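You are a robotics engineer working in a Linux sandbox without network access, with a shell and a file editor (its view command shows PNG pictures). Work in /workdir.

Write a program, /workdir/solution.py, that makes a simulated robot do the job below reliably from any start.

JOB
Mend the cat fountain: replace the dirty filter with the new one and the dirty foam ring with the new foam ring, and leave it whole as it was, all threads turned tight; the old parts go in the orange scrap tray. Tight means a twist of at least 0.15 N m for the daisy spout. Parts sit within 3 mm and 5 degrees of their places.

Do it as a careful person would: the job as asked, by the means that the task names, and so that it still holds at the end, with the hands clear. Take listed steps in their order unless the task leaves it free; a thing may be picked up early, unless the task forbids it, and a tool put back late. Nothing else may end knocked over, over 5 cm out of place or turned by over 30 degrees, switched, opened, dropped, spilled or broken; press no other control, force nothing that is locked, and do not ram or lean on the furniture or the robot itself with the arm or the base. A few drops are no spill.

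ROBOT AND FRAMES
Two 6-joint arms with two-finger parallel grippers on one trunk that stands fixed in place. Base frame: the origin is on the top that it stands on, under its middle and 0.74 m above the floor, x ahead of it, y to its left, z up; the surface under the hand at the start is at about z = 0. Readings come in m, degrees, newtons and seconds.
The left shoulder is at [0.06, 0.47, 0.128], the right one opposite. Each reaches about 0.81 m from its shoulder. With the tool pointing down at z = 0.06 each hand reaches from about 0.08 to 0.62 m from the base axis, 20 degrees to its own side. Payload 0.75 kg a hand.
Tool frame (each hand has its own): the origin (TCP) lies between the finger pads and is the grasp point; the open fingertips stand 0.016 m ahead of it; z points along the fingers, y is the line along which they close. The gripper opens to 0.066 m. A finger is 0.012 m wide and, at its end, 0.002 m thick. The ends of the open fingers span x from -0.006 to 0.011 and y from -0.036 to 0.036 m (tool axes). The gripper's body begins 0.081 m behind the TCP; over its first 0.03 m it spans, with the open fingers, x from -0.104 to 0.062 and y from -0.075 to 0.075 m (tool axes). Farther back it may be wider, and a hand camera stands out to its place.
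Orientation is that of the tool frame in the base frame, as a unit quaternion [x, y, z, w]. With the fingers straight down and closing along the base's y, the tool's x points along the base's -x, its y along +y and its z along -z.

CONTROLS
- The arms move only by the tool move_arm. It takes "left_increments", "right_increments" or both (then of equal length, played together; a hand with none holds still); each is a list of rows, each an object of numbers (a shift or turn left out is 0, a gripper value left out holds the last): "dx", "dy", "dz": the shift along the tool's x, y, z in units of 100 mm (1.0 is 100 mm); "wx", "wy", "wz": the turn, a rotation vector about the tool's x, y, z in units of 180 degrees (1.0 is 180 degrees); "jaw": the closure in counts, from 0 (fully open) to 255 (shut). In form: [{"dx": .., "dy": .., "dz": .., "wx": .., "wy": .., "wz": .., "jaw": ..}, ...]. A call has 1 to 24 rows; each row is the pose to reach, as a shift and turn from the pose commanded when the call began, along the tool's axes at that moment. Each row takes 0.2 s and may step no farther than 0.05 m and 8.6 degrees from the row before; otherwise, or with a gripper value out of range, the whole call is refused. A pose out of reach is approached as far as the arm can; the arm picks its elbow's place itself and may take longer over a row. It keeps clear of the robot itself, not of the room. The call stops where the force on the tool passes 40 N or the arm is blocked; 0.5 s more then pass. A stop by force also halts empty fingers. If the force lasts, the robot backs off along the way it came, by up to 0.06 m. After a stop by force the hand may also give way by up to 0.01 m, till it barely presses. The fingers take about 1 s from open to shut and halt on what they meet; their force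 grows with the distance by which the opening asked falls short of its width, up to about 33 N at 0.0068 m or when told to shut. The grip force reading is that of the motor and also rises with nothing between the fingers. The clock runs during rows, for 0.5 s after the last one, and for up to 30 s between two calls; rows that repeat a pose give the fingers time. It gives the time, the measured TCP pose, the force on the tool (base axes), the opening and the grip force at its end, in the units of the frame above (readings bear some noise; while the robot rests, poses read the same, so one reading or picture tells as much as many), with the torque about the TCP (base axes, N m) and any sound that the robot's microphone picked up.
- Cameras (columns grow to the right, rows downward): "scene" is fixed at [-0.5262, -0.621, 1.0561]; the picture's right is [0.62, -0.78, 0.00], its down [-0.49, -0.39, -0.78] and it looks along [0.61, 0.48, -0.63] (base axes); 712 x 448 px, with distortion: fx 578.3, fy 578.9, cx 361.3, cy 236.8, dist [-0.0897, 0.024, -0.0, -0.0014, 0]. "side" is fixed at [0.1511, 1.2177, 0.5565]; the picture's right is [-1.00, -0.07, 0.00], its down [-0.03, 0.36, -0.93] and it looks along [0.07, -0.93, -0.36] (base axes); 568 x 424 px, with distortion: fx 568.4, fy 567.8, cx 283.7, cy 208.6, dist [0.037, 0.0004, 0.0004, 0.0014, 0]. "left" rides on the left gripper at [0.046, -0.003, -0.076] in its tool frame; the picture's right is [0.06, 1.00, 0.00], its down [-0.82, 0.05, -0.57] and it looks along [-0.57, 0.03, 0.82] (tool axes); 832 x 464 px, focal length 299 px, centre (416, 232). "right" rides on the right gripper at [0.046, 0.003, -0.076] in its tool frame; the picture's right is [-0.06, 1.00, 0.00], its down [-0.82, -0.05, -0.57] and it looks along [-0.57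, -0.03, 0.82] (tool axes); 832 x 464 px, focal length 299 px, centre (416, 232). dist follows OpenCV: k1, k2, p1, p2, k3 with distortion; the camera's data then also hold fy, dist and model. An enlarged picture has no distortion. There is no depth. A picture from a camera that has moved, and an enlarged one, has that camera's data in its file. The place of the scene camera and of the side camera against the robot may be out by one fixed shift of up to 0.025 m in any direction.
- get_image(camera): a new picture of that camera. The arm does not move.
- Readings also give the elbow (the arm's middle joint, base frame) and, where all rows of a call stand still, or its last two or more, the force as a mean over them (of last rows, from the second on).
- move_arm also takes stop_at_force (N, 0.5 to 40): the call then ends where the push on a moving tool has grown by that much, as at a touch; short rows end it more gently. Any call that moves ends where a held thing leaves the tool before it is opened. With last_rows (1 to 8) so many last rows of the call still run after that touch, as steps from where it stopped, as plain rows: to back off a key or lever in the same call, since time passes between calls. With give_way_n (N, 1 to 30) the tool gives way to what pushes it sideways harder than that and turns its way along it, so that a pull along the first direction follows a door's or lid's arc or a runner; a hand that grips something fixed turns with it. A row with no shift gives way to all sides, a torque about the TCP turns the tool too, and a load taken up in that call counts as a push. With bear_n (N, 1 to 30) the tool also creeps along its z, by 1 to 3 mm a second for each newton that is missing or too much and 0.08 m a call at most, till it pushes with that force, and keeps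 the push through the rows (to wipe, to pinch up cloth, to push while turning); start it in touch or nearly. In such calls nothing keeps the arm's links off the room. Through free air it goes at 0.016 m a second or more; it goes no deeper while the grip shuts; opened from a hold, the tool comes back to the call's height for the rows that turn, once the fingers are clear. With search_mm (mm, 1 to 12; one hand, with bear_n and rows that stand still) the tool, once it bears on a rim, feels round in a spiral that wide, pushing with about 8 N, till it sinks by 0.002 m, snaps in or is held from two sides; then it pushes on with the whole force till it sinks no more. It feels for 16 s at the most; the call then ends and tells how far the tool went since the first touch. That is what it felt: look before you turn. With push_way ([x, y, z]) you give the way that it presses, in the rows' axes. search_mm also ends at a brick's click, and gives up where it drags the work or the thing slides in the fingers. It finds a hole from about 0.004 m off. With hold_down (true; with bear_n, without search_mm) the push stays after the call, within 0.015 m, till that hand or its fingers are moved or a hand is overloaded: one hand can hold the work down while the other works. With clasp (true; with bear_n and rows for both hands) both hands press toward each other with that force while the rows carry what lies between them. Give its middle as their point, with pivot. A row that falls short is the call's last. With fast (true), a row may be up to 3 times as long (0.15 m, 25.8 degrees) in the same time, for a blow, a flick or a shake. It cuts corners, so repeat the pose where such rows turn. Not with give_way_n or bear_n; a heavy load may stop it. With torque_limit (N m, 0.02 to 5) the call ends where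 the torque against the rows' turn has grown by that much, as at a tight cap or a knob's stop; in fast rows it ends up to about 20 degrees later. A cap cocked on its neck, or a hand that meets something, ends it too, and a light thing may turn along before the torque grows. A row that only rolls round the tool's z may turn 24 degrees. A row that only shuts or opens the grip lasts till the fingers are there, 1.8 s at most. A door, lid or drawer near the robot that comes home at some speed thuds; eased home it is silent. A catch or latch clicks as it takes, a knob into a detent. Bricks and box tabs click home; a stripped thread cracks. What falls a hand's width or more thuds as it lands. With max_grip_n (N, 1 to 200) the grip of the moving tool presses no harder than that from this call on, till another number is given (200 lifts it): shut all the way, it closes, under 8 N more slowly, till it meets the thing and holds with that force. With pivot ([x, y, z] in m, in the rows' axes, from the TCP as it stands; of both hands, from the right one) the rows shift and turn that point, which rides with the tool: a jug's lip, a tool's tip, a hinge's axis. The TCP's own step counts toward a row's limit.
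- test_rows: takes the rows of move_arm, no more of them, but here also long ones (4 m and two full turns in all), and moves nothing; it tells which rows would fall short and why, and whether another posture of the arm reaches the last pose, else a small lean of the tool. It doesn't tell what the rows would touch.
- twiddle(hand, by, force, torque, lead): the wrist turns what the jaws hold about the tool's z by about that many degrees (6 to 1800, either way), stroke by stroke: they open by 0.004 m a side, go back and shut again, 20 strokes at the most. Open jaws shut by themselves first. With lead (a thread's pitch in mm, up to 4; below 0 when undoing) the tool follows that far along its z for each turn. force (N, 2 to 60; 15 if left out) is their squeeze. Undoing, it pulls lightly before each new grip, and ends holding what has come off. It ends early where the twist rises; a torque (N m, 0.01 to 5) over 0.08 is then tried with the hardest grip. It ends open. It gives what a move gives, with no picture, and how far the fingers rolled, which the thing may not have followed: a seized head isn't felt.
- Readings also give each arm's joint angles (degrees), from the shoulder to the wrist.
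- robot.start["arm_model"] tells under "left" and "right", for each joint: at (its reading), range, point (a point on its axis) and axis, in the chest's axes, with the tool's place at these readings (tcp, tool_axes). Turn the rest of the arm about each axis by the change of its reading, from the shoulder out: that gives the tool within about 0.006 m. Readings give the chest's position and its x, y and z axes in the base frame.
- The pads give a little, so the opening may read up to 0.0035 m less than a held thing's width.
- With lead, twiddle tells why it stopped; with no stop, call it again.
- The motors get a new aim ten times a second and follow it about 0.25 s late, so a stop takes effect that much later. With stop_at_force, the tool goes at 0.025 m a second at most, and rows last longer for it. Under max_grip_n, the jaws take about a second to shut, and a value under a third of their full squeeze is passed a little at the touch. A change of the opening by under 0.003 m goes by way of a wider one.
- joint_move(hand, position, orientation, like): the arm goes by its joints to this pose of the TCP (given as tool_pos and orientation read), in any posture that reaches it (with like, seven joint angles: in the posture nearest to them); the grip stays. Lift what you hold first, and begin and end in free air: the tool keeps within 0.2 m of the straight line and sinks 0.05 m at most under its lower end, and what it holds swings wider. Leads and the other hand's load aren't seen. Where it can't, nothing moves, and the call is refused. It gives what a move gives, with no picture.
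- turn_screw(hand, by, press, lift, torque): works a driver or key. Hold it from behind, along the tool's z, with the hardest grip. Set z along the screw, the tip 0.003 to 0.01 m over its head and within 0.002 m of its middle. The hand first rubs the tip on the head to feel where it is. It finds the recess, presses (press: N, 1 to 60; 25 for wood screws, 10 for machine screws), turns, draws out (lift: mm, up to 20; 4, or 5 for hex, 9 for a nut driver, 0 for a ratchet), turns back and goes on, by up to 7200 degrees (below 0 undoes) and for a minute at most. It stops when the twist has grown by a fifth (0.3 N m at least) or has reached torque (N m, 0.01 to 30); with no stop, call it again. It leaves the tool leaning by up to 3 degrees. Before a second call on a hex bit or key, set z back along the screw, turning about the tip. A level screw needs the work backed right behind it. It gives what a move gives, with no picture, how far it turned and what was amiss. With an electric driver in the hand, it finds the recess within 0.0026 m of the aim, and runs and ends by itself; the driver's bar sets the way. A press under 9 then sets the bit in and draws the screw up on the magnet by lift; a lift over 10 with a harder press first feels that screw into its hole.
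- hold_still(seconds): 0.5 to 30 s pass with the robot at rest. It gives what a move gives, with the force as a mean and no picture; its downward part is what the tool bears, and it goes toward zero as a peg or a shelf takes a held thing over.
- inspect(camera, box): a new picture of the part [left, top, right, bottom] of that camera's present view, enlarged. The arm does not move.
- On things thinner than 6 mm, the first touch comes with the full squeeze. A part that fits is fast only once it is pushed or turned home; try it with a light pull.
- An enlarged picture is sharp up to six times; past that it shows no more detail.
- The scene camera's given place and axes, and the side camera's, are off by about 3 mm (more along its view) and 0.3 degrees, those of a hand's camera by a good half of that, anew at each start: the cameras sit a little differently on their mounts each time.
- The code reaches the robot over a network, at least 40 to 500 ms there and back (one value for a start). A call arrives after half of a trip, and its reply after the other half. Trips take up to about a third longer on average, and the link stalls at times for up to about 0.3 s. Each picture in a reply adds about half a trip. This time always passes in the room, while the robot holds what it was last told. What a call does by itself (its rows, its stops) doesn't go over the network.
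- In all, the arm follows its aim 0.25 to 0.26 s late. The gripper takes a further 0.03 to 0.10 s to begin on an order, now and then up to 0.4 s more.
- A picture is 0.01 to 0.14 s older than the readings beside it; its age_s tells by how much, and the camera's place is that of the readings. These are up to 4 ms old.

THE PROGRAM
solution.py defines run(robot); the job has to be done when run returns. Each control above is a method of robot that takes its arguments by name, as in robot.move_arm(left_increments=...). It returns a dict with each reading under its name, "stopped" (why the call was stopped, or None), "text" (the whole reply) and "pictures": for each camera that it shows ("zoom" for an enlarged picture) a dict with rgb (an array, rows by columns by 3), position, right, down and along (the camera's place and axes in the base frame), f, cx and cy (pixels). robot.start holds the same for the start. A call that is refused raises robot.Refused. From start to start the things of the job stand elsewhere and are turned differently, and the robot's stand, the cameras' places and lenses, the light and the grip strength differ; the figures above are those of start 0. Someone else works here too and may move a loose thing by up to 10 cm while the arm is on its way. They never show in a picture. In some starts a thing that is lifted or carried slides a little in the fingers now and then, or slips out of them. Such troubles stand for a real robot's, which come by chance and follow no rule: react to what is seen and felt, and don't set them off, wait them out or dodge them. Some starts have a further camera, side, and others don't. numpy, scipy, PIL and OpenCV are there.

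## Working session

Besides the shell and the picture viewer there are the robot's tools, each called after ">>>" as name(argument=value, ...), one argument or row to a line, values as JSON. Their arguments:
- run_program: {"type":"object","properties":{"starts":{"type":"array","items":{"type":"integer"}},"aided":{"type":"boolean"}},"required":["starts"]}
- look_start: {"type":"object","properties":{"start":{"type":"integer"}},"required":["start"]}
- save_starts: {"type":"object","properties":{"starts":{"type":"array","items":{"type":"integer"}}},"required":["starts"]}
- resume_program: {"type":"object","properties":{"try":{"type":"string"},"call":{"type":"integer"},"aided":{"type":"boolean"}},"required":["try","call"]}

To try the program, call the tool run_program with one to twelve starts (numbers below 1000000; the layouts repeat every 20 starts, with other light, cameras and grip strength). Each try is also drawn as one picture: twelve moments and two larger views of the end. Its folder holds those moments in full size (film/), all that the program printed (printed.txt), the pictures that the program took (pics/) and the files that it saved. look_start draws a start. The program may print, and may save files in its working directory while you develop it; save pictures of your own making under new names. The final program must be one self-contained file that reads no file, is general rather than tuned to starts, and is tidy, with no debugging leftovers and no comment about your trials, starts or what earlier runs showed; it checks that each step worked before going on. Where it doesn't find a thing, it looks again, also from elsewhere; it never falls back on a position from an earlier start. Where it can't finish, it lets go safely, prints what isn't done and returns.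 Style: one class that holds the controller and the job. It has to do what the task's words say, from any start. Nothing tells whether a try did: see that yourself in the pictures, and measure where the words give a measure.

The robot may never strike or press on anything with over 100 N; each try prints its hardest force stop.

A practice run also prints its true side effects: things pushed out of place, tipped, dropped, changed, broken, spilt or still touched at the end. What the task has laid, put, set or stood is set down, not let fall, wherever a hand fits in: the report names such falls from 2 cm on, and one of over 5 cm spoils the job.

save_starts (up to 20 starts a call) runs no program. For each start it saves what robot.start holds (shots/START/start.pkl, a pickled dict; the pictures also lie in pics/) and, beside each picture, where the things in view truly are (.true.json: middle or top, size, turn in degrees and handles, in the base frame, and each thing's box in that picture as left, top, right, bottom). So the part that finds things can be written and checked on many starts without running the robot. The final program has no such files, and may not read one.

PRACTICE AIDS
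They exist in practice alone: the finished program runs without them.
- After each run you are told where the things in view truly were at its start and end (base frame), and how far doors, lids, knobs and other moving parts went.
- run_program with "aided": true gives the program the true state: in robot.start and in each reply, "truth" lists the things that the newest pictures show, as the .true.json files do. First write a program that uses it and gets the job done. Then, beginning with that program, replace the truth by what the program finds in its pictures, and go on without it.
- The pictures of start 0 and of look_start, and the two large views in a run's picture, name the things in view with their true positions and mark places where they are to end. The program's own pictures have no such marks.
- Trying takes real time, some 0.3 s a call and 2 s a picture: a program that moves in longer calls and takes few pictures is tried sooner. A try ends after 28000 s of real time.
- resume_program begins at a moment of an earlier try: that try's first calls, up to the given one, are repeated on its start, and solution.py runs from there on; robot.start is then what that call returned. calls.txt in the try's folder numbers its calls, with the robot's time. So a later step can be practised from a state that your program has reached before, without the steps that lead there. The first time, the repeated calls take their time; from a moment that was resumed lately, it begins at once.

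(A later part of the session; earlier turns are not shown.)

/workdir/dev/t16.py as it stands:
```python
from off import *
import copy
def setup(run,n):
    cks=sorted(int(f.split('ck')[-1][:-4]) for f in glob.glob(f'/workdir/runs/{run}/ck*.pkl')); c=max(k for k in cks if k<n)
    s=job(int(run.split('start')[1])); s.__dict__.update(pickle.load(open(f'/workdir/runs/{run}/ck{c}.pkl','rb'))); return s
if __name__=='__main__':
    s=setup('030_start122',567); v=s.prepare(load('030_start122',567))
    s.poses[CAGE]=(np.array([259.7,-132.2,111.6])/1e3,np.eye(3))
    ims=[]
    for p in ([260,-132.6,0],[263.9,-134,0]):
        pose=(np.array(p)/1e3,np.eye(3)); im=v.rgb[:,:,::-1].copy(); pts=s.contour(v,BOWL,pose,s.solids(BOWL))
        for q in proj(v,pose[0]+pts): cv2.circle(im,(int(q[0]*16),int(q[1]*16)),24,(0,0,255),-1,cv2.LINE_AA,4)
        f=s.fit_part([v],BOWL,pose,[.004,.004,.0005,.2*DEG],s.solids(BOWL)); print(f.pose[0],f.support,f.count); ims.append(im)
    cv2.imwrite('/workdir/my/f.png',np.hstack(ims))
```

```bash
cd /workdir/dev; cat k_see.py
```

```text
    # ---------------------------------------------------------------- finding round parts by their edges

    def new_part(self, profile, marks, face, flank=(0, 0, 0), fine=(), zone=(0, 99, -1), **facts):
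        corners = np.array(profile, float)
        solid = cv2.fillPoly(np.zeros((400, 480), np.uint8), [np.round((corners + [0, 50]) * 2).astype(np.int32)], 1)
        depth, away = (cv2.distanceTransform(mask, cv2.DIST_L2, 5) for mask in (solid, 1 - solid))
        sides = np.roll(corners, -1, 0) - corners
        normals = sides[:, ::-1] * [1, -1]
        edges = [(corner, normals[i - 1], normals[i]) for i, corner in enumerate(corners)
                 if zone[0] < corner[0] < zone[1] and corner[1] > zone[2] and tuple(corner) not in marks
                 and sides[i - 1] @ normals[i] > 0]
        edges += [(np.array(mark), UP[1:], -UP[1:]) for mark in marks]
        points, faces, ranges = [], [], []
        for (radius, height), *beside in edges:
            count = int(np.clip(2.5 * radius, 20, 120))
            outward = self.heading(np.arange(count) * 2 * np.pi / count).T
            points.append(np.c_[radius * outward, np.full(count, height)] / 1000)
            faces.append([np.c_[r * outward, np.full(count, z)] for r, z in beside])
            ranges += [0.14 if (radius, height) in fine else np.inf] * count
        spokes = self.heading(np.arange(19) / 3).T
        patch = np.array([np.r_[r * spoke, face[2]] for r in np.linspace(*face[:2], 3) for spoke in spokes])
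        belt = np.array([np.r_[flank[0] * spoke, z] for z in np.linspace(*flank[1:], 3) for spoke in spokes])
        return SimpleNamespace(**{"slant": 5 * DEG, "topples": (), "flank_colour": facts["colour"], **facts},
                               field=(away - depth) / 2000, points=np.vstack(points), faces=np.hstack(faces),
                               ranges=np.array(ranges), patch=patch / 1000, belt=belt / 1000, face=np.array(face) / 1000,
                               corners=corners / 1000, radius=corners[:, 0].max() / 1000, height=corners[:, 1].max() / 1000)

    @staticmethod
    def toppled(pose):
        return pose[1][2, 2] < np.cos(MOST_LEAN)

    def resting(self, name, spot, axes):
        """The pose in which a part with these axes touches down with its middle over this spot."""
        part, axis = self.parts[name], axes[:, 2]
        lowest = (part.corners @ [-np.linalg.norm(axis[:2]), axis[2]]).min()
        return spot - np.r_[axis[:2] * part.height / 2, lowest], axes

    def distance(self, name, pose, points):
        """How far points are from a part's surface; below zero inside it."""
        local = (points - pose[0]) @ pose[1]
        field = self.parts[name].field
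        row, column = (local[..., 2] + 0.05) * 2000 + 0.5, np.hypot(local[..., 0], local[..., 1]) * 2000 + 0.5
        return field[np.clip(row, 0, field.shape[0] - 1).astype(int), np.minimum(column, field.shape[1] - 1).astype(int)]

    def finger_points(self, gap, side):
        return np.array([(x, side * (gap / 2 + y), z) for z, *xs, thick in FINGER for x in xs for y in (0, thick)])

    def prepare(self, view):
        """The view with a white-balanced image, its edges and a mask of what the fingers leave in sight."""
        view = SimpleNamespace(**vars(view))
        view.image = view.rgb.astype(np.float32) * self.arms[view.hand].balance
        view.soft = cv2.GaussianBlur(np.sqrt(view.image + 10), (0, 0), 0.7)
        slope = cv2.Sobel(view.soft, -1, 1, 0, scale=0.25) + 1j * cv2.Sobel(view.soft, -1, 0, 1, scale=0.25)
        grain = (slope ** 2).sum(2)
        grain /= np.abs(grain) + 0.25
        hidden = np.zeros(view.rgb.shape[:2], np.uint8)
        for side in (-1, 1):
            pixels = self.project(view, view.tcp + self.finger_points(view.gap, side) @ view.tool.T)
            cv2.fillConvexPoly(hidden, cv2.convexHull(np.clip(pixels, -4000, 4000).astype(np.int32)), 1)
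        hidden[[0, -1]] = hidden[:, [0, -1]] = 1
        view.clear = (1 - cv2.dilate(hidden, np.ones((9, 9)))).astype(np.float32)
        view.grain = cv2.GaussianBlur(np.dstack([grain.real, grain.imag]) * view.clear[..., None], (0, 0), 1.0)
        return view

    @staticmethod
    def sample(image, pixels):
        flat = np.asarray(pixels, np.float32).reshape(len(pixels), -1, 2)
        values = cv2.remap(image, flat[..., 0], flat[..., 1], cv2.INTER_LINEAR)
        return values.reshape(pixels.shape[:-1] + image.shape[2:])

    def in_sight(self, view, points, solids):
        """Which points are hidden neither by the fingers nor by these (name, pose) solids."""
        seen = self.sample(view.clear, self.project(view, points)) > 0.5
        rays = view.place - points
        along = points[:, None] + (rays / np.linalg.norm(rays, axis=1)[:, None])[:, None] * np.arange(0.002, 0.11, 0.0025)[:, None]
        for name, pose in solids:
            seen &= self.distance(name, pose, along).min(1) > -0.0006
        return seen

    def contour(self, view, name, pose, others):
        """The points of a part that show as edges in a view, in the part's own axes."""
        part, (place, axes) = self.parts[name], pose
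        facing = (part.faces * ((view.place - place) @ axes - part.points)).sum(2) > 0
        points = part.points[(facing[0] != facing[1]) & (part.ranges > np.linalg.norm(view.place - place))]
        return points[self.in_sight(view, place + points @ axes.T, [(name, pose), *others])] if len(points) else points

    def drawn(self, view, pose, points):
        """The pixels of contour points, and the contour's normals there."""
        pixels, ahead = (self.project(view, pose[0] + (points + k * np.cross(UP, points)) @ pose[1].T) for k in (0, 0.01))
        return pixels, (ahead - pixels)[:, ::-1] * [1, -1] / np.linalg.norm(ahead - pixels, axis=1)[:, None]

    def snap(self, view, name, pose, reach, others):
        """Shift a pose sideways, by up to reach, to where most edges run along its contour. Gives their share and the pose."""
        points = self.contour(view, name, pose, others)
        if len(points) < 20:
            return 0.0, pose
        pixels, normals = self.drawn(view, pose, points)
        middle = pose[0] + pose[1][:, 2] * self.parts[name].face[2]
        span = int(min(reach * view.f / np.linalg.norm(middle - view.place), 60)) + 1
        grain = cv2.copyMakeBorder(view.grain, *[span] * 4, cv2.BORDER_CONSTANT)
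        votes = sum(grain[row:row + 2 * span + 1, column:column + 2 * span + 1] @ np.float32([x * x - y * y, 2 * x * y])
                    for (column, row), (x, y) in zip(np.round(pixels).astype(int), normals)) / len(points)
        shift = np.array(np.unravel_index(votes.argmax(), votes.shape))[::-1] - span
        return votes.max(), (pose[0] + self.on_level(view, self.project(view, middle) + shift, middle[2]) - middle, pose[1])

    def edge_offsets(self, view, pixels, normals, window):
        """For each pixel, how far along its normal the likeliest edge lies, and how strong that is."""
        steps = np.arange(-np.ceil(2.5 * window) - 1, np.ceil(2.5 * window) + 1.5, 0.5)
        across = normals[:, ::-1] * [1, -1]
        strips = np.stack([self.sample(view.soft, pixels[:, None] + k * across[:, None] + steps[:, None] * normals[:, None])
                           for k in (-1.5, 0, 1.5)])
        line = strips.mean(0)
        strength = np.linalg.norm(line[:, 2:] - line[:, :-2], axis=2)
        askew = np.linalg.norm(strips[2] - strips[0], axis=2)[:, 1:-1] / 3
        before, here, after = strength[:, :-2], strength[:, 1:-1], strength[:, 2:]
        offsets = steps[2:-2] + 0.25 * (after - before) / np.maximum(2 * here - before - after, 1e-6)
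        quality = np.where((here >= before) & (here > after), np.maximum(here - 1.5 * askew[:, 1:-1], 0), 0)
        best = (np.sqrt(quality) * np.exp(-0.5 * (steps[2:-2] / window) ** 2)).argmax(1)
        rows = np.arange(len(pixels))
        return np.clip(offsets[rows, best], steps[0], steps[-1]), quality[rows, best]

    def fit_part(self, views, name, pose, spread, others, windows):
        """Lay a part's contour on the edges in the views. spread: how far its middle may be from the given pose along
        the base's axes, and how far its axis may lean. Gives the pose, the share of the contour found and its length."""
        part, middle = self.parts[name], UP * self.parts[name].face[2]
        spread = np.r_[spread[:3], spread[3], spread[3]]
        x, support, count = np.zeros(5), 0.0, 0

        def posed(x):
            axes = pose[1] @ self.turn([x[3], x[4], 0])
            return pose[0] + x[:3] + (pose[1] - axes) @ middle, axes

        def pixels_at(x, view, points):
            place, axes = posed(x)
            return self.project(view, place + points @ axes.T)

        for window in windows:
            rows, offsets, strengths = [], [], []
            for view in views:
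                points = self.contour(view, name, posed(x), others)
                if not len(points):
                    continue
                pixels, normals = self.drawn(view, posed(x), points)
                offset, strength = self.edge_offsets(view, pixels, normals, window)
                rows.append(np.stack([((pixels_at(x + d, view, points) - pixels) * normals).sum(1) / 1e-5
                                      for d in np.eye(5) * 1e-5], 1))
                offsets.append(offset)
                strengths.append(strength)
            if sum(map(len, rows)) < 12:
                return SimpleNamespace(pose=pose, support=0.0, count=0)
            rows, offsets, strengths = np.vstack(rows), np.concatenate(offsets), np.concatenate(strengths)
            step = np.zeros(5)
            for _ in range(5):
                weights = strengths / (strengths + 0.4) / (1 + ((offsets - rows @ step) / (0.5 * window)) ** 2) / 2
                step = np.linalg.solve(rows.T @ (rows * weights[:, None]) + np.diag(spread ** -2.0),
                                       rows.T @ (weights * offsets) - x / spread ** 2)
            x = x + step
            support = np.mean(np.exp(-0.5 * (offsets - rows @ step) ** 2) * np.minimum(strengths / 0.3, 1))
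            count = len(rows)
        return SimpleNamespace(pose=posed(x), support=support, count=count)

    @staticmethod
    def chroma(colours):
        """Red and blue against green, as logarithms: the same in light and shade."""
        logs = np.log(colours + 12)
        return logs[..., [0, 2]] - logs[..., 1:2]

    def likeness(self, own, colours):
        """From 0 to 1, how much colours look like this one."""
        miss = self.chroma(colours) - own
        size = np.linalg.norm(own)
        along = miss @ own / max(size, 1e-6)
        return np.exp(-0.5 * (((miss ** 2).sum(-1) - along ** 2) / (0.06 + 0.13 * size) ** 2 + (along / (0.06 + 0.3 * size)) ** 2))

    def likeness_at(self, view, name, pose, others):
        """How much the face of a part that lay at this pose, or its flank if it has toppled, has the right colour."""
        part, likeness = self.parts[name], 0.0
        if part.colour is None:
            return 1.0
        for points, colour in [(part.patch, part.colour), (part.belt, part.flank_colour)][:1 + self.toppled(pose)]:
            points = pose[0] + points @ pose[1].T
            pixels = self.project(view, points[self.in_sight(view, points, [(name, pose), *others])])
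            if len(pixels) > 5:
                likeness = max(likeness, self.likeness(colour, np.median(self.sample(view.image, pixels), 0)))
        return likeness

    def solids(self, *leave_out):
        return [(name, pose) for name, pose in self.poses.items() if name not in leave_out]

    def best_fit(self, views, name, guesses, reach):
        """The best proof of a part in the views near any of the (pose, spread) guesses, or None."""
        others = self.solids(name)
        snapped = [(*self.snap(views[-1], name, pose, reach, others), spread) for pose, spread in guesses]
        fits = []
        for _, pose, spread in sorted(snapped, key=lambda s: -s[0])[:5]:
            for _ in range(2 * (name == BOWL)):
                pose = self.snap(views[-1], name, pose, 0.006, others)[1]
            fit = self.fit_part(views, name, pose, spread, others, WINDOWS[3:] if name == BOWL else WINDOWS)
            fit.likeness = max(self.likeness_at(view, name, fit.pose, others) for view in views)
            if fit.support > 0.5 and fit.count >= 25 and fit.likeness > 0.15:
                fits.append(fit)
        return max(fits, key=lambda fit: fit.support, default=None)

    def flatten(self, view, image, centre, reach, z, cell):
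        """An image laid on the level z round centre, and the points of its cells."""
        steps = np.arange(-reach, reach + cell / 2, cell)
        points = np.stack(np.broadcast_arrays(centre[0] + steps[:, None], centre[1] + steps, z), -1)
        return self.sample(image, self.project(view, points)), points

    def colour_spots(self, view, name, colour, centre, reach, count=4):
        """Pixels of the patches round centre that have this colour and about a part's size."""
        part, cell = self.parts[name], 0.002
        colours, points = self.flatten(view, view.image, centre, reach + 0.05, part.face[2], cell)
        clear = self.sample(view.clear, self.project(view, points))
        alike = (self.likeness(colour, colours) * clear * np.minimum(colours.max(2) / 50, 1)).astype(np.float32)
        size = part.face[1] / cell
        votes = cv2.GaussianBlur(alike, (0, 0), 0.5 * size) - 1.2 * cv2.GaussianBlur(alike, (0, 0), 1.5 * size)
        peaks = (votes == cv2.dilate(votes, np.ones((11, 11)))) & (votes > 0.04)
        peaks &= np.linalg.norm(points[..., :2] - centre[:2], axis=2) < reach
        return self.project(view, points[peaks][np.argsort(-votes[peaks])[:count]])

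    def ways_to_lie(self, view, name, pixel, flat):
        """The (pose, spread) guesses for a part whose face shows at this pixel."""
        face, guesses = UP * self.parts[name].face[2], []
        for foot in (0.0, 0.004, 0.011, 0.02, 0.03, 0.04, 0.05, 0.062):
            middle = self.on_level(view, pixel, foot + face[2])
            outward = (middle - self.poses[BOWL][0]) * [1, 1, 0]
            if foot < 0.005 and np.linalg.norm(outward) > 0.08:
                guesses.append(((middle - face, np.eye(3)), [0.005, 0.005, 0.001, DEG]))
            if not flat and (0.03 if foot > 0.01 else 0.07) < np.linalg.norm(outward) < 0.115:
                for lean in (-15 * DEG, 0, 15 * DEG):
                    axes = self.turn(np.cross(UP, outward) * lean / np.linalg.norm(outward))
                    guesses.append(((middle - axes @ face, axes), [0.005, 0.005, 0.006, 8 * DEG]))
        return guesses

    def ways_to_topple(self, view, name, pixel):
        """The (pose, spread) guesses for a toppled part whose flank shows at this pixel."""
        part, guesses = self.parts[name], []
        for lean in part.topples:
            for yaw in np.arange(0, 360, 360 if lean > 170 else 15) * DEG:
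                foot, axes = self.resting(name, np.zeros(3), self.turn(UP * yaw) @ self.turn([0, lean * DEG, 0]))
                flank = axes @ part.belt.mean(0)
                middle = self.on_level(view, pixel, foot[2] + flank[2])
                if np.linalg.norm((middle - self.poses[BOWL][0])[:2]) < 0.09:
                    middle = self.on_level(view, pixel, middle[2] + 0.008)
                guesses.append(((middle - flank, axes), [0.006, 0.006, 0.002, 8 * DEG]))
        return guesses

    def has_room(self, name, pose):
        """Whether a part could lie so, without being inside another."""
        part = self.parts[name]
        points = pose[0] + np.vstack([part.patch - UP * depth for depth in (0.003, 0.008)]) @ pose[1].T
        return (np.linalg.norm((pose[0] - self.poses[BOWL][0])[:2]) > part.radius
                and all(np.mean(self.distance(other, place, points) < 0.001) < (0.4 if other == BOWL else 0.12)
                        for other, place in self.solids(name)))

    def spot_part(self, views, name, centre, reach, flat=False, toppled=False):
        """Find a loose part in the views, within reach of centre."""
        part, view = self.parts[name], views[-1]
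        guesses = [self.ways_to_topple(view, name, pixel) if toppled else self.ways_to_lie(view, name, pixel, flat)
                   for pixel in self.colour_spots(view, name, part.flank_colour if toppled else part.colour, centre, reach)]
        fits = [self.best_fit(views, name, ways, 0.016) for ways in guesses]
        fits = [fit for fit in fits if fit and fit.support > 0.65 and fit.count >= 40 and self.has_room(name, fit.pose)]
        return max(fits, key=lambda fit: fit.support * fit.likeness ** 0.2, default=None)
```

```bash
cd /workdir/dev; cat k_map.py; cat k_end.py; cat x13.py; cat dbg.py
```

```text
    # ---------------------------------------------------------------- the table and what stands on it

    def look_round(self, hand, radius=0.22, sides=(-20, 15, 48, 78), pitch=0.0):
        """Pictures from above everything, from the hand's own side to the middle of the table."""
        shoulder = self.arms[hand].shoulder
        for side in sides:
            yaw = -np.sign(shoulder[1]) * side * DEG
            place = np.r_[shoulder + (radius + 0.001 * abs(side)) * self.heading(yaw), 0.3]
            self.swing(hand, place, self.downward(yaw, (pitch - 0.25 * abs(side)) * DEG))
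            yield self.snapshot(hand)

    def look_all_over(self):
        """Views of the whole table, as far as the hands reach."""
        for radius, pitch in ((0.2, 30), (0.24, 0)):
            for hand in self.by_nearness(self.poses[BOWL][0]):
                self.use(hand)
                self.rise(hand)
                yield from self.look_round(hand, radius, (90, 55, 20, -20), pitch)

    def find_fountain(self, views):
        """The fountain's rough place. The pictures taken are added to views."""
        for radius, sides in ((0.22, (78, 48, 15, -20)), (0.3, (-5, 30, 62, 90)), (0.16, (100, 70, 40, 10))):
            fresh = []
            for hand in HANDS:
                self.use(hand)
                fresh += self.look_round(hand, radius, sides)
            views += fresh
            sightings = list(filter(None, (self.find_dashes(view, UP * self.parts[DISH].seat) for view in fresh)))
            if sightings:
                return max(sightings, key=lambda seen: len(seen.pixels)).middle
        raise Trouble("the fountain is nowhere to be seen")

    def survey(self):
        """Find the fountain, calibrate both arms on it, then map the table."""
        for hand in HANDS[::-1]:
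            self.park(hand)
        for _ in range(3):
            views, dishes = [], {}
            centre = self.find_fountain(views)
            for hand in self.by_nearness(centre)[::-1]:
                self.use(hand)
                dishes[hand] = self.calibrate(hand, centre, views)
            if all(dish is not None for dish in dishes.values()):
                break
        else:
            raise Trouble("the arms cannot be calibrated")
        self.put_bowl(self.reconcile(dishes))
        self.main = self.by_nearness(self.poses[BOWL][0])[0]
        views = [self.place_view(view) for view in views]
        self.see_tray(views)
        self.map_room(views)
        for name in (NEW_FILTER, NEW_FOAM):
            self.spot_in_any(views, name)

    def map_points(self):
        return MAP_CORNER + np.moveaxis(np.indices(MAP_SHAPE), 0, -1) * MAP_CELL

    def bare_table(self, view, wood):
        """Mask of the pixels that show bare wood."""
        tint, size = self.chroma(view.image), np.linalg.norm(wood)
        along, across = tint @ wood / size ** 2, np.abs(tint @ (wood[::-1] * [1, -1])) / size
        bare = (along > 0.4) & (along < 2.4) & (across < 0.05 + 0.15 * along * size) & (view.image[..., 0] > 45)
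        return cv2.morphologyEx(bare.astype(np.float32), cv2.MORPH_OPEN, np.ones((3, 3))) * view.clear

    def map_room(self, views):
        """Space is free where bare wood was seen through it, and above such space. Keeps the distance to the rest."""
        points, votes = self.map_points(), np.zeros(MAP_SHAPE)
        for hand in HANDS:
            own = [view for view in views if view.hand == hand]
            wood = np.median(np.vstack([self.chroma(view.rgb[:150:8, ::8] * self.arms[hand].balance).reshape(-1, 2)
                                        for view in own if view.place[2] > 0.33]), 0)
            for view in map(self.prepare, own):
                rays = points - view.place
                steep = -rays[..., 2] > 0.35 * np.linalg.norm(rays, axis=-1)
                votes += self.sample(self.bare_table(view, wood), self.project(view, points)) * steep
        free = np.maximum.accumulate(votes > [0.9] + np.zeros(MAP_SHAPE) + 0.9 * (points[..., 2] > 0), axis=2)
        free |= np.linalg.norm((points - self.poses[BOWL][0])[..., :2], axis=-1) < 0.115
        if self.tray is not None:
            free |= (np.abs((points - self.tray[0]) @ self.tray[1])[..., :2] < TRAY_HALF + 0.025).all(-1)
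        free[..., -2:] |= (np.linalg.norm(points[..., :2], axis=-1) > 0.06)[..., -2:]
        self.room = distance_transform_edt(free, sampling=MAP_CELL)

    def room_at(self, points):
        """How far points are from the things that are known only from the map."""
        cells = np.moveaxis((np.asarray(points) - MAP_CORNER) / MAP_CELL, -1, 0)
        return map_coordinates(self.room, cells.reshape(3, -1), order=1, mode="nearest").reshape(cells.shape[1:]) - 0.005

    def see_tray(self, views):
        """Find the orange tray in the views; keeps its place and turn. Gives whether it was found."""
        cell, orange = 0.004, None
        middle, reach = (np.array([0.25, 0.0]), 0.6) if self.tray is None else (self.tray[0], 0.3)
        for view in map(self.prepare, views):
            colours, points = self.flatten(view, view.image, middle, reach, TRAY_RIM * 0.7, cell)
            weight = self.sample(view.clear, self.project(view, points))
            weight *= ((view.place[2] / np.linalg.norm(points - view.place, axis=2)) ** 4) * (self.in_front(view, points))
            red = self.chroma(colours)[..., 0] > 0.5
            orange = np.dstack([weight * red, weight]) + (0 if orange is None else orange)
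        if orange is None:
            return False
        proof = ((2 * orange[..., 0] - orange[..., 1]) / (orange[..., 1] + 0.01)).astype(np.float32)
        steps = np.stack(np.meshgrid(*[np.arange(-32, 33) * cell] * 2, indexing="ij"), -1)
        best = (0.22, None)
        for yaw in np.arange(0, 180, 4) * DEG:
            outside = (np.abs(steps @ self.turn(UP * yaw)[:2, :2]) - TRAY_HALF).max(2)
            shape = np.where(outside < 0.02, np.clip(-outside / cell, -1, 1), 0) * (outside > -0.025)
            shape = (shape / np.abs(shape).sum()).astype(np.float32)
            votes = 2 * cv2.filter2D(proof, -1, shape) - cv2.filter2D(np.abs(proof), -1, np.abs(shape))
            votes *= cv2.filter2D(np.maximum(proof, 0), -1, np.maximum(shape, 0)) > 0.14
            if self.tray is not None and abs(self.heading(yaw) @ self.tray[1][:2, 0]) > np.cos(5 * DEG):
                votes *= 1 + 0.1 * np.exp(-0.5 * (np.linalg.norm((points - middle)[..., :2], axis=2) / 0.008) ** 2)
            if votes.max() > best[0]:
                place = points[np.unravel_index(votes.argmax(), votes.shape)]
                best = (votes.max(), (np.r_[place[:2], TRAY_FLOOR], self.turn(UP * yaw)))
        self.tray = best[1] or self.tray
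        return best[1] is not None

    def in_front(self, view, points):
        """Which of these points of the table are not hidden by the fountain or by what the hand holds."""
        arm, seen = self.arms[view.hand], np.ones(points.shape[:-1], bool)
        for name, (place, _) in self.solids():
            part, place = self.parts[name], view.tcp + view.tool @ arm.in_hand[0] if name == arm.holds else place
            for z in (place[2], place[2] + part.height * 0.7):
                crossing = view.place + (points - view.place) * np.clip((z - view.place[2]) / (points[..., 2:] - view.place[2]), 0, 1)
                seen &= np.linalg.norm((crossing - place)[..., :2], axis=-1) > part.radius + 0.003
        return seen

    def spot_in_any(self, views, name):
        """Note where a loose part lies, if the views agree on a place. Gives whether they do."""
        fits = list(filter(None, (self.spot_part([view], name, view.place, 0.35, flat=True) for view in map(self.prepare, views[::2]))))
        places = np.array([fit.pose[0] for fit in fits]).reshape(-1, 3)
        near = np.linalg.norm(places[:, None] - places, axis=2) < 0.012
        weights = np.array([fit.support ** 3 * fit.count for fit in fits])
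        if fits and near[(near @ weights).argmax()].sum() >= 2:
            self.poses[name] = fits[(near[(near @ weights).argmax()] * weights).argmax()].pose
        return name in self.poses

    # ---------------------------------------------------------------- planning

    def hand_points(self, opening):
        """Points all over the fingers and the body of the hand, in tool axes."""
        points = []
        for z in np.arange(TIP, -0.076, -0.004):
            low, high, thick = (np.interp(-z, -FINGER[:, 0], FINGER[:, k]) for k in (1, 2, 3))
            points += [(x, side * (opening / 2 + y), z) for side in (-1, 1) for x in np.linspace(low, high, 4)
                       for y in (0, thick / 2, thick)]
        for low, high in HAND_BOXES:
            points += list(np.stack(np.meshgrid(*np.linspace(low, high, 6).T), -1).reshape(-1, 3))
        return np.array(points)

    def tray_distance(self, points):
        """How far points are from the tray's walls."""
        local = (points - self.tray[0]) @ self.tray[1]
        across = np.abs((np.abs(local[..., :2]) - TRAY_HALF + 0.004).max(-1)) - 0.004
        return np.hypot(np.maximum(across, 0), np.maximum(points[..., 2] - TRAY_RIM, 0)) + np.minimum(across, 0)

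    def crowding(self, name, points, place, tool):
        """The cost of bringing the hand down to this pose round a part: it grows as other things come near."""
        points = place + points @ tool.T
        points = np.vstack([points, points[::3] + UP * 0.015, points[::3] + UP * 0.03])
        gaps = [self.distance(other, pose, points).min() for other, pose in self.solids(name, *self.stack * (name in self.stack))]
        gaps += [points[points[:, 2] > 0.01, 2].min()]
        if self.tray is not None:
            gaps.append(self.tray_distance(points).min())
        unknown = self.room_at(points[points[:, 2] > 0.06]).min()
        return (np.maximum(0, 1 - np.array(gaps) / 0.012) ** 2).sum() * 8 + max(0, 1 - unknown / 0.04) ** 2 * 3

    def reaches(self, hand, place, tool):
        """Whether the hand gets to this pose from above and, with a little to spare, keeps clear of the robot itself."""
        arm = self.arms[hand]
        to_body = min(-place[:2], arm.shoulder - place[:2], key=np.linalg.norm)
        near = np.linalg.norm(to_body) < 0.23
        closer = place + near * np.r_[0.008 * self.heading(self.angle_of(to_body)), -0.005]
        stops = [self.joints_for(hand, at, tool) for foot in (closer, place) for at in (self.overhead(hand, foot), foot)]
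        if any(q is None for q in stops):
            return False
        path = [*np.linspace(arm.command, stops[0], 9)[1:], stops[1]]
        return not near or "fall short" not in self.call("test_rows", **self.rows(hand, path))["text"]

    def easiest(self, hand, name, opening, choices):
        """Of the (place, tool, cost) choices, the reachable one that leaves the hand most room."""
        points, best = self.hand_points(opening), (np.inf, None)
        wrist = -WRIST_END * self.arms[hand].clockwise * (name == SPOUT and name not in self.stack)
        costs = [cost + self.crowding(name, points, place, tool) for place, tool, cost in choices]
        for i in np.argsort(costs):
            place, tool, _ = choices[i]
            if costs[i] >= best[0]:
                break
            q = self.joints_for(hand, place, tool, spare=6 * DEG)
            cost = np.inf if q is None else costs[i] + 0.3 * ((q[5] - wrist) / np.pi) ** 2
            if cost < best[0] and self.reaches(hand, place, tool):
                best = (cost, i)
        if best[1] is None:
            raise Trouble(f"the {hand} hand cannot reach for the {name}")
        return choices[best[1]][:2]

    def overhead(self, hand, place):
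        """The point over this place at which the hand, and what it holds, pass above the fountain."""
        arm = self.arms[hand]
        top = max((pose[0][2] + self.parts[name].height for name, pose in self.solids(arm.holds)), default=0.2)
        return np.r_[place[:2], max(top + 0.016 + (TIP if arm.holds is None else arm.in_hand[0][2]), 0.135, place[2])]

    def lean_for(self, hand, place):
        """The least outward lean of the tool with which the hand reaches this place; None if none does."""
        for lean in (0, -10, -20):
            tool = self.downward(self.bearing(hand, place), lean * DEG)
            if self.joints_for(hand, np.r_[place[:2], 0.14], tool, spare=12 * DEG) is not None:
                return lean * DEG
        return None

    def choose_spot(self, name, hands):
        """A clear spot on the table for a part, that these hands reach. It is kept free of other parts from now on."""
        radius, purpose = self.parts[name].radius, name if len(hands) == 1 else "handing over"
        points = self.map_points()[..., 0, :].reshape(-1, 3)
        points = points[(np.abs(points[:, 0] - 0.25) < 0.175) & (np.abs(points[:, 1]) < 0.555)]
        taken = [(pose[0], self.parts[other].radius + 0.01 * (other == BOWL)) for other, pose in self.solids(name)]
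        taken += [spot for other, spot in self.spots.items() if other != purpose]
        gaps = np.min([self.room_at(points)] + [np.linalg.norm((points - place)[:, :2], axis=1) - size for place, size in taken], 0)
        if self.tray is not None:
            gaps = np.minimum(gaps, (np.abs((points - self.tray[0]) @ self.tray[1])[:, :2] - TRAY_HALF).max(1))
        reaches = np.array([np.linalg.norm(points[:, :2] - self.arms[hand].shoulder, axis=1) for hand in hands])
        merit = np.minimum(gaps - radius, 0.04) + 2 * np.minimum(gaps - radius - 0.012, 0)
        merit += 0.5 * np.minimum(self.room_at(points + UP * 0.12) - 0.12, 0) - 0.03 * np.linalg.norm(points - self.poses[BOWL][0], axis=1)
        merit -= (0.25 * np.maximum(reaches - 0.52, 0) + 0.5 * np.maximum(0.24 - reaches, 0)).sum(0)
        leaning = len(hands) > 1
        for i in np.argsort(-merit):
            if gaps[i] > radius and reaches[:, i].max() < (0.66 if leaning else 0.53):
                if all(self.lean_for(hand, points[i]) is not None for hand in hands):
                    self.spots[purpose] = (points[i], radius)
                    return points[i]
        raise Trouble(f"the table has no room for the {name}")

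    def route(self, hand, place, tool):
        """Motor angles for a level move, straight or in an arc, whichever keeps farther from things."""
        arm, points, routes = self.arms[hand], self.hand_points(self.gap(hand))[::7], []
        if arm.holds:
            points = np.vstack([points, arm.in_hand[0] + self.parts[arm.holds].points[::7] @ arm.in_hand[1].T])
        for path in (self.line(hand, place, tool, 0.03), self.sweep(hand, place, tool, 0.03)):
            poses = [self.chain(hand, q + arm.offsets)[:2] for q in path]
            room = np.array([min(self.room_at(at + points @ axes.T).min(), np.linalg.norm(at[:2] - arm.shoulder) - 0.15)
                             for at, axes in poses])
            routes.append((np.mean(np.maximum(0, 0.06 - room) ** 2), len(routes), path))
        return min(routes)[2]

    def rise(self, hand):
        """Go straight up to where the hand passes above the fountain."""
        place, tool = self.pose(hand)
        clear = self.overhead(hand, place)
        while clear[2] > place[2] + 0.004 and self.joints_for(hand, clear, tool, self.joints(hand), spare=0) is None:
            clear[2] -= 0.004
        if clear[2] > place[2] + 0.004:
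            self.move(hand, clear, tool, step=0.02)

    def travel(self, hand, place, tool, within=None):
        """Go over everything to the point above a place; within asks for that precision there."""
        self.use(hand)
        self.rise(hand)
        place = self.overhead(hand, place)
        path = self.route(hand, place, tool)
        if within:
            self.settle(hand, place, tool, within, path)
        else:
            self.drive(hand, path)

    def park(self, hand):
        """Draw the hand up and back to its own side."""
        arm = self.arms[hand]
        if BOWL in self.poses:
            self.rise(hand)
        place, bearing = self.pose(hand)[0], self.bearing(hand, self.pose(hand)[0])
        if np.linalg.norm(place[:2] - arm.shoulder) > 0.36 and self.room is None:
            self.move(hand, np.r_[arm.shoulder + 0.3 * self.heading(bearing), max(place[2], 0.25)], self.downward(bearing), step=0.04)
        self.swing(hand, np.r_[arm.shoulder + [0.22, 0], 0.28], self.downward(0))
        arm.parked = True

    def use(self, hand):
        """Get the other hand out of this one's way."""
        for other, arm in self.arms.items():
            if other != hand and not arm.parked:
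                self.park(other)
        self.arms[hand].parked = False

    def put_bowl(self, centre):
        """Note the bowl's place, and with it that of all that sits on its riser."""
        self.poses[BOWL] = (np.r_[centre[:2], 0], np.eye(3))
        for name in self.stack:
            axes = self.aligned(self.poses[name][1], UP) if name in self.poses else np.eye(3)
            self.poses[name] = (np.r_[centre[:2], self.parts[name].seat], axes)



def run(robot):
    FountainJob(robot).mend()
def run(robot):
    import time, traceback
    resume=open('/workdir/dev/resume.txt').read().split() if robot.start['time_s']>1 else None
    s=Dbg(robot,resume and resume[0]); first=getattr(s,'next_step',0); last=int(resume[1]) if resume and len(resume)>1 else 99
    for i,(what,step,*args) in enumerate(s.steps()):
        if i<first or i>last: continue
        log('@ STEP',i,what,f'#{s.ncall} t={s.state["time_s"]:.0f} cpu={time.process_time():.0f} {time.strftime("%H:%M")}')
        try: s.attempt(step,*args)
        except Exception as e:
            log('@ FAILED',traceback.format_exc()); print('failed',what,repr(e)); return
        s.next_step=i+1; s.checkpoint(what)
    s.withdraw()
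    log('@ DONE',s.state['time_s'],time.process_time())
    for n in ('cat fountain','daisy spout','drinking dish','filter cage','new filter','new foam ring','dirty filter','dirty foam ring'): s.tell(n)
import pickle, sys, glob, os, copy
import numpy as np, cv2
from types import SimpleNamespace
np.set_printoptions(precision=4,suppress=True,linewidth=200)
LOG=None
def log(*a):
    global LOG
    if LOG is None: LOG=open('dbg.txt','a',buffering=1)
    print(*a,file=LOG)
def make(Base):
    class Dbg(Base):
        def __init__(s,robot,resume=None):
            s.truths={}; s.views=[]
            if resume:
                d=pickle.load(open(resume,'rb')); Base.__init__(s,SimpleNamespace(start=pickle.load(open('/workdir/shots/0/start.pkl','rb')))); s.__dict__.update(d); s.robot=robot; s.views=[]; s.parts={n:s.new_part(**f) for n,f in Base.__init__.__globals__['PARTS'].items()}
                if 'left_tool_pos' in robot.start: s.state=robot.start
            else:
                s.ncall=0; Base.__init__(s,robot)
            s.take(robot.start)
        def take(s,r):
            for t in r.get('truth') or []: s.truths[t['name']+('' if 'centre' in t else ' top')]=t
        def call(s,control,**kw):
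            r=Base.call(s,control,**kw); s.ncall+=1; s.take(r)
            h=kw.get('hand') or ('left' if 'left_increments' in kw else 'right' if 'right_increments' in kw else None)
            ex={k:v for k,v in r.items() if k not in('text','pictures','truth','time_s','taken') and not k.startswith(('left_','right_','chest','left joints','right joints')) and v is not None}
            short={k:(len(v) if k.endswith('increments') else v) for k,v in kw.items()}
            if h and control!='test_rows':
                p,R=s.pose(h); tilt=np.degrees(R[:2,2])
                log(f'#{s.ncall} t={r["time_s"]:.0f}',control,short,'p',np.round(p*1e3,1),'tilt',tilt.round(1),'yaw %.0f'%np.degrees(s.yaw(h)),'F',r[h+'_ft_force'],'Mz',r[h+'_moment'][2],'gap %.1f'%(r[h+'_finger_gap']*1e3),r[h+'_gripper_force'],ex or '')
            elif control=='hold_still' and getattr(s,'loose',None) and s.truths and kw['seconds']>1:
                r2=s.robot.get_image(camera=s.loose[0]); s.ncall+=1; s.take(r2); b=s.truths['cat fountain']; t=s.truths[s.loose[1]]; p,R=s.pose(s.loose[0])
                log('  % bowl',b['centre'],b.get('tilt'),b.get('yaw'),'ring',t['centre'],t.get('tilt'),'in',(R.T@(t['centre']-p)*1e3).round(),'z %.1f gap %.1f'%(p[2]*1e3,s.gap(s.loose[0])*1e3),r[s.loose[0]+'_ft_force'][2])
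            elif control not in('get_image','test_rows'): log(f'#{s.ncall}',control,short,ex or '')
            return r
        def send(s,h,commands,**o):
            q0=s.joints(h); r=Base.send(s,h,commands,**o); a=s.arms[h]
            pickle.dump((s.ncall,h,q0,a.command,s.joints(h),a.bias,a.play,s.state[h+'_ft_force'],s.state[h+'_moment'],len(commands),a.holds,r),open('dyn.pkl','ab')); return r
        def snapshot(s,hand):
            v=Base.snapshot(s,hand); v.n=s.ncall; v.truth=copy.deepcopy(s.truths); s.keep(v); log(f'#{s.ncall} look',hand); return v
        def fit_arm(s,h,S):
            r=Base.fit_arm(s,h,S); log('   fit',h,len(S),len(S[-1].pixels),'%.2f'%r[0],r[1]); return r
        def keep(s,v):
            os.makedirs('v',exist_ok=True); d=dict(v.__dict__); d.pop('rgb'); pickle.dump(d,open(f'v/{v.n:03d}.pkl','wb')); cv2.imwrite(f'v/{v.n:03d}.png',v.rgb[:,:,::-1],[cv2.IMWRITE_PNG_COMPRESSION,1])
        def checkpoint(s,tag=''):
            d={k:v for k,v in s.__dict__.items() if k not in('robot','views','parts')}; d['state']={k:v for k,v in s.state.items() if k!='pictures'}; d['room']=None if s.room is None else s.room.astype(np.float32)
            pickle.dump(d,open(f'ck{s.ncall}.pkl','wb')); log('CHECKPOINT',s.ncall,tag)
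        def tell(s,*names):
            for n in names:
                t=s.truths.get(n); log('   truth',n,t and {k:t[k] for k in('centre','size','yaw','tilt','foot_top_z') if k in t})
        def zoom(s,cam,point,r,tag):
            from lib0 import project
            p=s.call('get_image',camera=cam)['pictures'][cam]; u=project(p,np.array(point,float))[0]; k=p['f']*r/np.linalg.norm(point-p['position'])
            H,W=p['rgb'].shape[:2]; box=[int(max(0,u[0]-k*W/H)),int(max(0,u[1]-k)),int(min(W,u[0]+k*W/H)),int(min(H,u[1]+k))]
            z=s.call('inspect',camera=cam,box=box)['pictures']['zoom']; cv2.imwrite(f'z_{tag}.png',z['rgb'][:,:,::-1]); return z
        TN={'bowl':'cat fountain','cage':'filter cage'}
        def true(s,n):
            t=s.truths.get(s.TN.get(n,n)); return None if t is None else np.r_[t['centre'][:2],t['foot_top_z'][0]]
        def cmp(s,n,tag=''):
            t=s.true(n); T=s.truths.get(s.TN.get(n,n),{})
            if n in s.poses: log('  ~',tag,n,(s.poses[n][0]*1e3).round(1),'lean %.1f'%np.degrees(s.lean_of(s.poses[n])),'err',None if t is None else ((s.poses[n][0]-t)*1e3).round(1),'true tilt',T.get('tilt'),'yaw',T.get('yaw'))
        def best_fit(s,views,name,guesses,reach):
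            f=Base.best_fit(s,views,name,guesses,reach)
            if f or len(guesses)<5: log('  fit',name,len(views),len(guesses),f and ('sup %.2f n %d like %.2f'%(f.support,f.count,f.likeness),(f.pose[0]*1e3).round(1).tolist(),'%.1f'%np.degrees(s.lean_of(f.pose))))
            return f
        def find_dashes(s,v,level):
            f=Base.find_dashes(s,v,level)
            if s.main: log('  dashes',f and (len(f.pixels),(f.pose[0]*1e3).round(1).tolist(),'%.1f'%np.degrees(s.lean_of(f.pose))))
            return f
        def see(s,views,name,*a):
            r=Base.see(s,views,name,*a); s.cmp(name,'see %s'%r); return r
        def see_held(s,h):
            v=Base.see_held(s,h); a=s.arms[h]; s.cmp(a.holds,'held'); log('  in_hand',(a.in_hand[0]*1e3).round(1),np.degrees(a.in_hand[1][:2,2]).round(1)); return v
        def see_tray(s,views):
            r=Base.see_tray(s,views); t=s.truths.get('orange scrap tray',{}); log('  ~ tray',r,s.tray and (s.tray[0],round(np.degrees(s.angle_of(s.tray[1][:,0])))),t.get('centre'),t.get('yaw')); return r
        def glide(s,h,place,tool,**k):
            r=Base.glide(s,h,place,tool,**k); log('  glide',r,((s.pose(h)[0]-place)*1e3).round(1)); return r
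        def lower(s,*a):
            r=Base.lower(s,*a); log('  LOWER %.1f'%(r*1e3)); return r
        def easiest(s,hand,name,opening,choices):
            p,R=Base.easiest(s,hand,name,opening,choices); log('  easiest',hand,name,(p*1e3).round(),'yaw %.0f'%np.degrees(s.angle_of(R[:,1])-np.pi/2),'z',R[:,2].round(2),'crowd %.2f'%s.crowding(name,s.hand_points(opening),p,R)); return p,R
        def ease_out(s,h,n):
            s.loose=(h,n); log('@ LOOSE',n,f'#{s.ncall}')
            try: Base.ease_out(s,h,n)
            finally: s.loose=None
        def pull(s,h):
            r=Base.pull(s,h); log('  % pull',r); return r
        def seated(s,v,n,*a):
            r=Base.seated(s,v,n,*a); log('  SEATED' if r else '@ NOT SEATED',n); return r
        def look(s,h):
            v=Base.look(s,h)
            if getattr(s,'loose',None) and s.truths:
                b=s.truths['cat fountain']; r=s.truths[s.loose[1]]; d=np.array(r['centre'])-b['centre']
                log('  % bowl',b['centre'],b.get('tilt'),b.get('yaw'),'ring',r['centre'],r.get('tilt'),r.get('yaw'),'r %.0f'%(np.hypot(*d[:2])*1e3),'tcp',(s.pose(h)[0]*1e3).round(1),'gap %.1f'%(s.gap(h)*1e3))
            return v
        def free_hands(s):
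            import traceback; log('@ RETRY'); Base.free_hands(s)
    for n in('approach','pick','set_down','slip_on','recover','steady_bowl','search','screw','unscrew','tighten','release','find_tray'):
        def w(s,*a,_n=n,_f=getattr(Base,n),**k):
            log('>',_n,*[x for x in a if isinstance(x,str)],f't={s.state["time_s"]:.0f}')
            try: return _f(s,*a,**k)
            except Exception as e:
                if not getattr(e,'told',0): log('@ TROUBLE in',_n,f'#{s.ncall}',repr(e)); e.told=1
                raise
        setattr(Dbg,n,w)
    return Dbg
```

```bash
cd /workdir/dev; sed -n 1,75p k_cal.py; cat sub.py; cat lg.sh; cat t25.py; ls /workdir; ls /workdir/runs 2>/dev/null | tail -20
```

```text
    # ---------------------------------------------------------------- cameras

    @staticmethod
    def picture_axes(picture):
        return Rotation.from_matrix(np.array([picture["right"], picture["down"], picture["along"]])).as_matrix()

    def camera_pose(self, hand, q, offsets, mount_error):
        place, tool = self.chain(hand, q + offsets)[:2]
        seat, axes = self.arms[hand].mount
        return place + tool @ (seat + mount_error[:3]), axes @ self.turn(mount_error[3:]) @ tool.T

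    def snapshot(self, hand):
        """A picture from the hand's camera, with the camera's true pose."""
        picture = self.call("get_image", camera=hand)["pictures"][hand]
        seat, axes = self.arms[hand].mount
        tool = self.picture_axes(picture).T @ axes
        q = self.solve(hand, picture["position"] - tool @ seat, tool, self.joints(hand))
        return self.place_view(SimpleNamespace(
            hand=hand, q=self.joints(hand) if q is None else q, rgb=picture["rgb"], f=picture["f"],
            centre=np.array([picture["cx"], picture["cy"]]) - 0.5, gap=self.gap(hand)))

    def look(self, hand):
        """A view from the hand at rest, ready to be measured in."""
        arm = self.arms[hand]
        self.call("hold_still", seconds=0.5)
        view = self.prepare(self.snapshot(hand))
        if arm.holds:
            self.poses[arm.holds] = self.compose((view.tcp, view.tool), arm.in_hand)
        return view

    def place_view(self, view):
        arm = self.arms[view.hand]
        view.place, view.axes = self.camera_pose(view.hand, view.q, arm.offsets, arm.mount_error)
        view.tcp, view.tool = self.chain(view.hand, view.q + arm.offsets)[:2]
        return view

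    @staticmethod
    def project(view, points):
        local = (points - view.place) @ view.axes.T
        return local[..., :2] / np.maximum(local[..., 2:], 1e-3) * view.f + view.centre

    @staticmethod
    def on_level(view, pixels, z):
        """Where the rays through these pixels meet the level z (far away for those that never do)."""
        pixels = np.asarray(pixels, float)
        rays = np.concatenate([(pixels - view.centre) / view.f, np.ones(pixels.shape[:-1] + (1,))], -1) @ view.axes
        return view.place + rays * (z - view.place[2]) / np.minimum(rays[..., 2:], -1e-3)

    # ---------------------------------------------------------------- calibration on the dish's ring of dashes

    @staticmethod
    def dark_spots(rgb):
        """Middles and areas of the small dark spots that lie wholly on white."""
        grey = cv2.cvtColor(rgb, cv2.COLOR_RGB2GRAY).astype(np.float32)
        ground = cv2.morphologyEx(grey, cv2.MORPH_CLOSE, np.ones((29, 29)))
        count, labels, stats, _ = cv2.connectedComponentsWithStats(((grey < 0.6 * ground) & (ground > 90)).astype(np.uint8))
        darkest = rgb.min(2)
        spots = []
        for i in range(1, count):
            x, y, w, h, area = stats[i]
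            if not 5 < area < 1200 or min(x, y) < 4 or x + w + 4 > grey.shape[1] or y + h + 4 > grey.shape[0]:
                continue
            box = np.s_[y - 4:y + h + 4, x - 4:x + w + 4]
            near, mid, far = (cv2.dilate((labels[box] == i).astype(np.uint8), np.ones((n, n))) > 0 for n in (3, 4, 6))
            white = np.median(grey[box][far & ~near])
            weight = np.clip(white - grey[box], 0, None) * near
            if np.percentile(darkest[box][far & ~mid], 5) < 0.62 * white or not weight.any():
                continue
            rows, columns = np.mgrid[box]
            spots.append([(weight * columns).sum() / weight.sum(), (weight * rows).sum() / weight.sum(), area])
        return np.array(spots).reshape(-1, 3)

    def dash_points(self, foot, angles):
        return foot + np.c_[DASH_R * self.heading(angles).T, np.full(len(angles), DASH_Z)]

def sub(f,a,b,n=1):
    f='/workdir/dev/'+f; t=open(f).read(); assert t.count(a)==n,(f,a,t.count(a)); open(f,'w').write(t.replace(a,b))
def between(f,a,b,new):
    f='/workdir/dev/'+f; t=open(f).read(); i=t.index(a); j=t.index(b,i) if b else len(t); open(f,'w').write(t[:i]+new+t[j:])
#!/bin/bash
# compact view of a debug log
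cat /workdir/runs/$1*/dbg.txt | grep -v hold_still | sed -e "s/move_arm {'\(.\)[a-z]*_increments': /mv \1/" -e "s/'centre': //" -e "s/'foot_top_z': //" | cut -c1-${2:-160}
from t16 import *
import re,sys
for d in sorted(sum([glob.glob(f'/workdir/runs/{r}_start*') for r in sys.argv[1:]],[])):
    run=d.split('/')[-1]; L=open(d+'/dbg.txt').read().split('\n')
    i0=[i for i,l in enumerate(L) if l.startswith('> unscrew')][0]; i1=[i for i,l in enumerate(L) if l.startswith('> set_down') and i>i0][0]
    ns=[int(l.split()[0][1:]) for l in L[i0:i1] if ' look ' in l][:4]
    i2=[i for i,l in enumerate(L) if l.startswith('@ STEP 12')]
    if not i2: continue
    res=[l.split()[1] for l in L[i2[0]:] if 'LOWER' in l]
    s=setup(run,ns[0]); out=[]
    for k,n in enumerate(ns):
        v=s.prepare(load(run,n)); f=s.find_dashes(v,s.poses[DISH][0])
        if not f: continue
        s.put_bowl(f.middle); z=.082+.00275*k
        g=s.best_fit([v],SPOUT,[((np.r_[f.middle,z+dz],np.eye(3)),[.002,.002,.002,.3*DEG]) for dz in (0,-.003,.003)],.008)
        if g: out.append((v.tool.T@(g.pose[0]-np.r_[f.middle,z]))*1e3)
    print(run,v.hand,*[o.round(1) for o in out],'mean',np.mean(out,0).round(1),[r for r in res if abs(float(r))>0.0][:7])
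dev
my
pics
runs
shots
solution.py
start0
036_start202
036_start213
036_start248
036_start257
037_start302
037_start303
037_start304
037_start306
037_start307
037_start308
037_start310
037_start311
037_start314
037_start315
037_start317
037_start318
038_start107
038_start303
038_start310
038_start317
```

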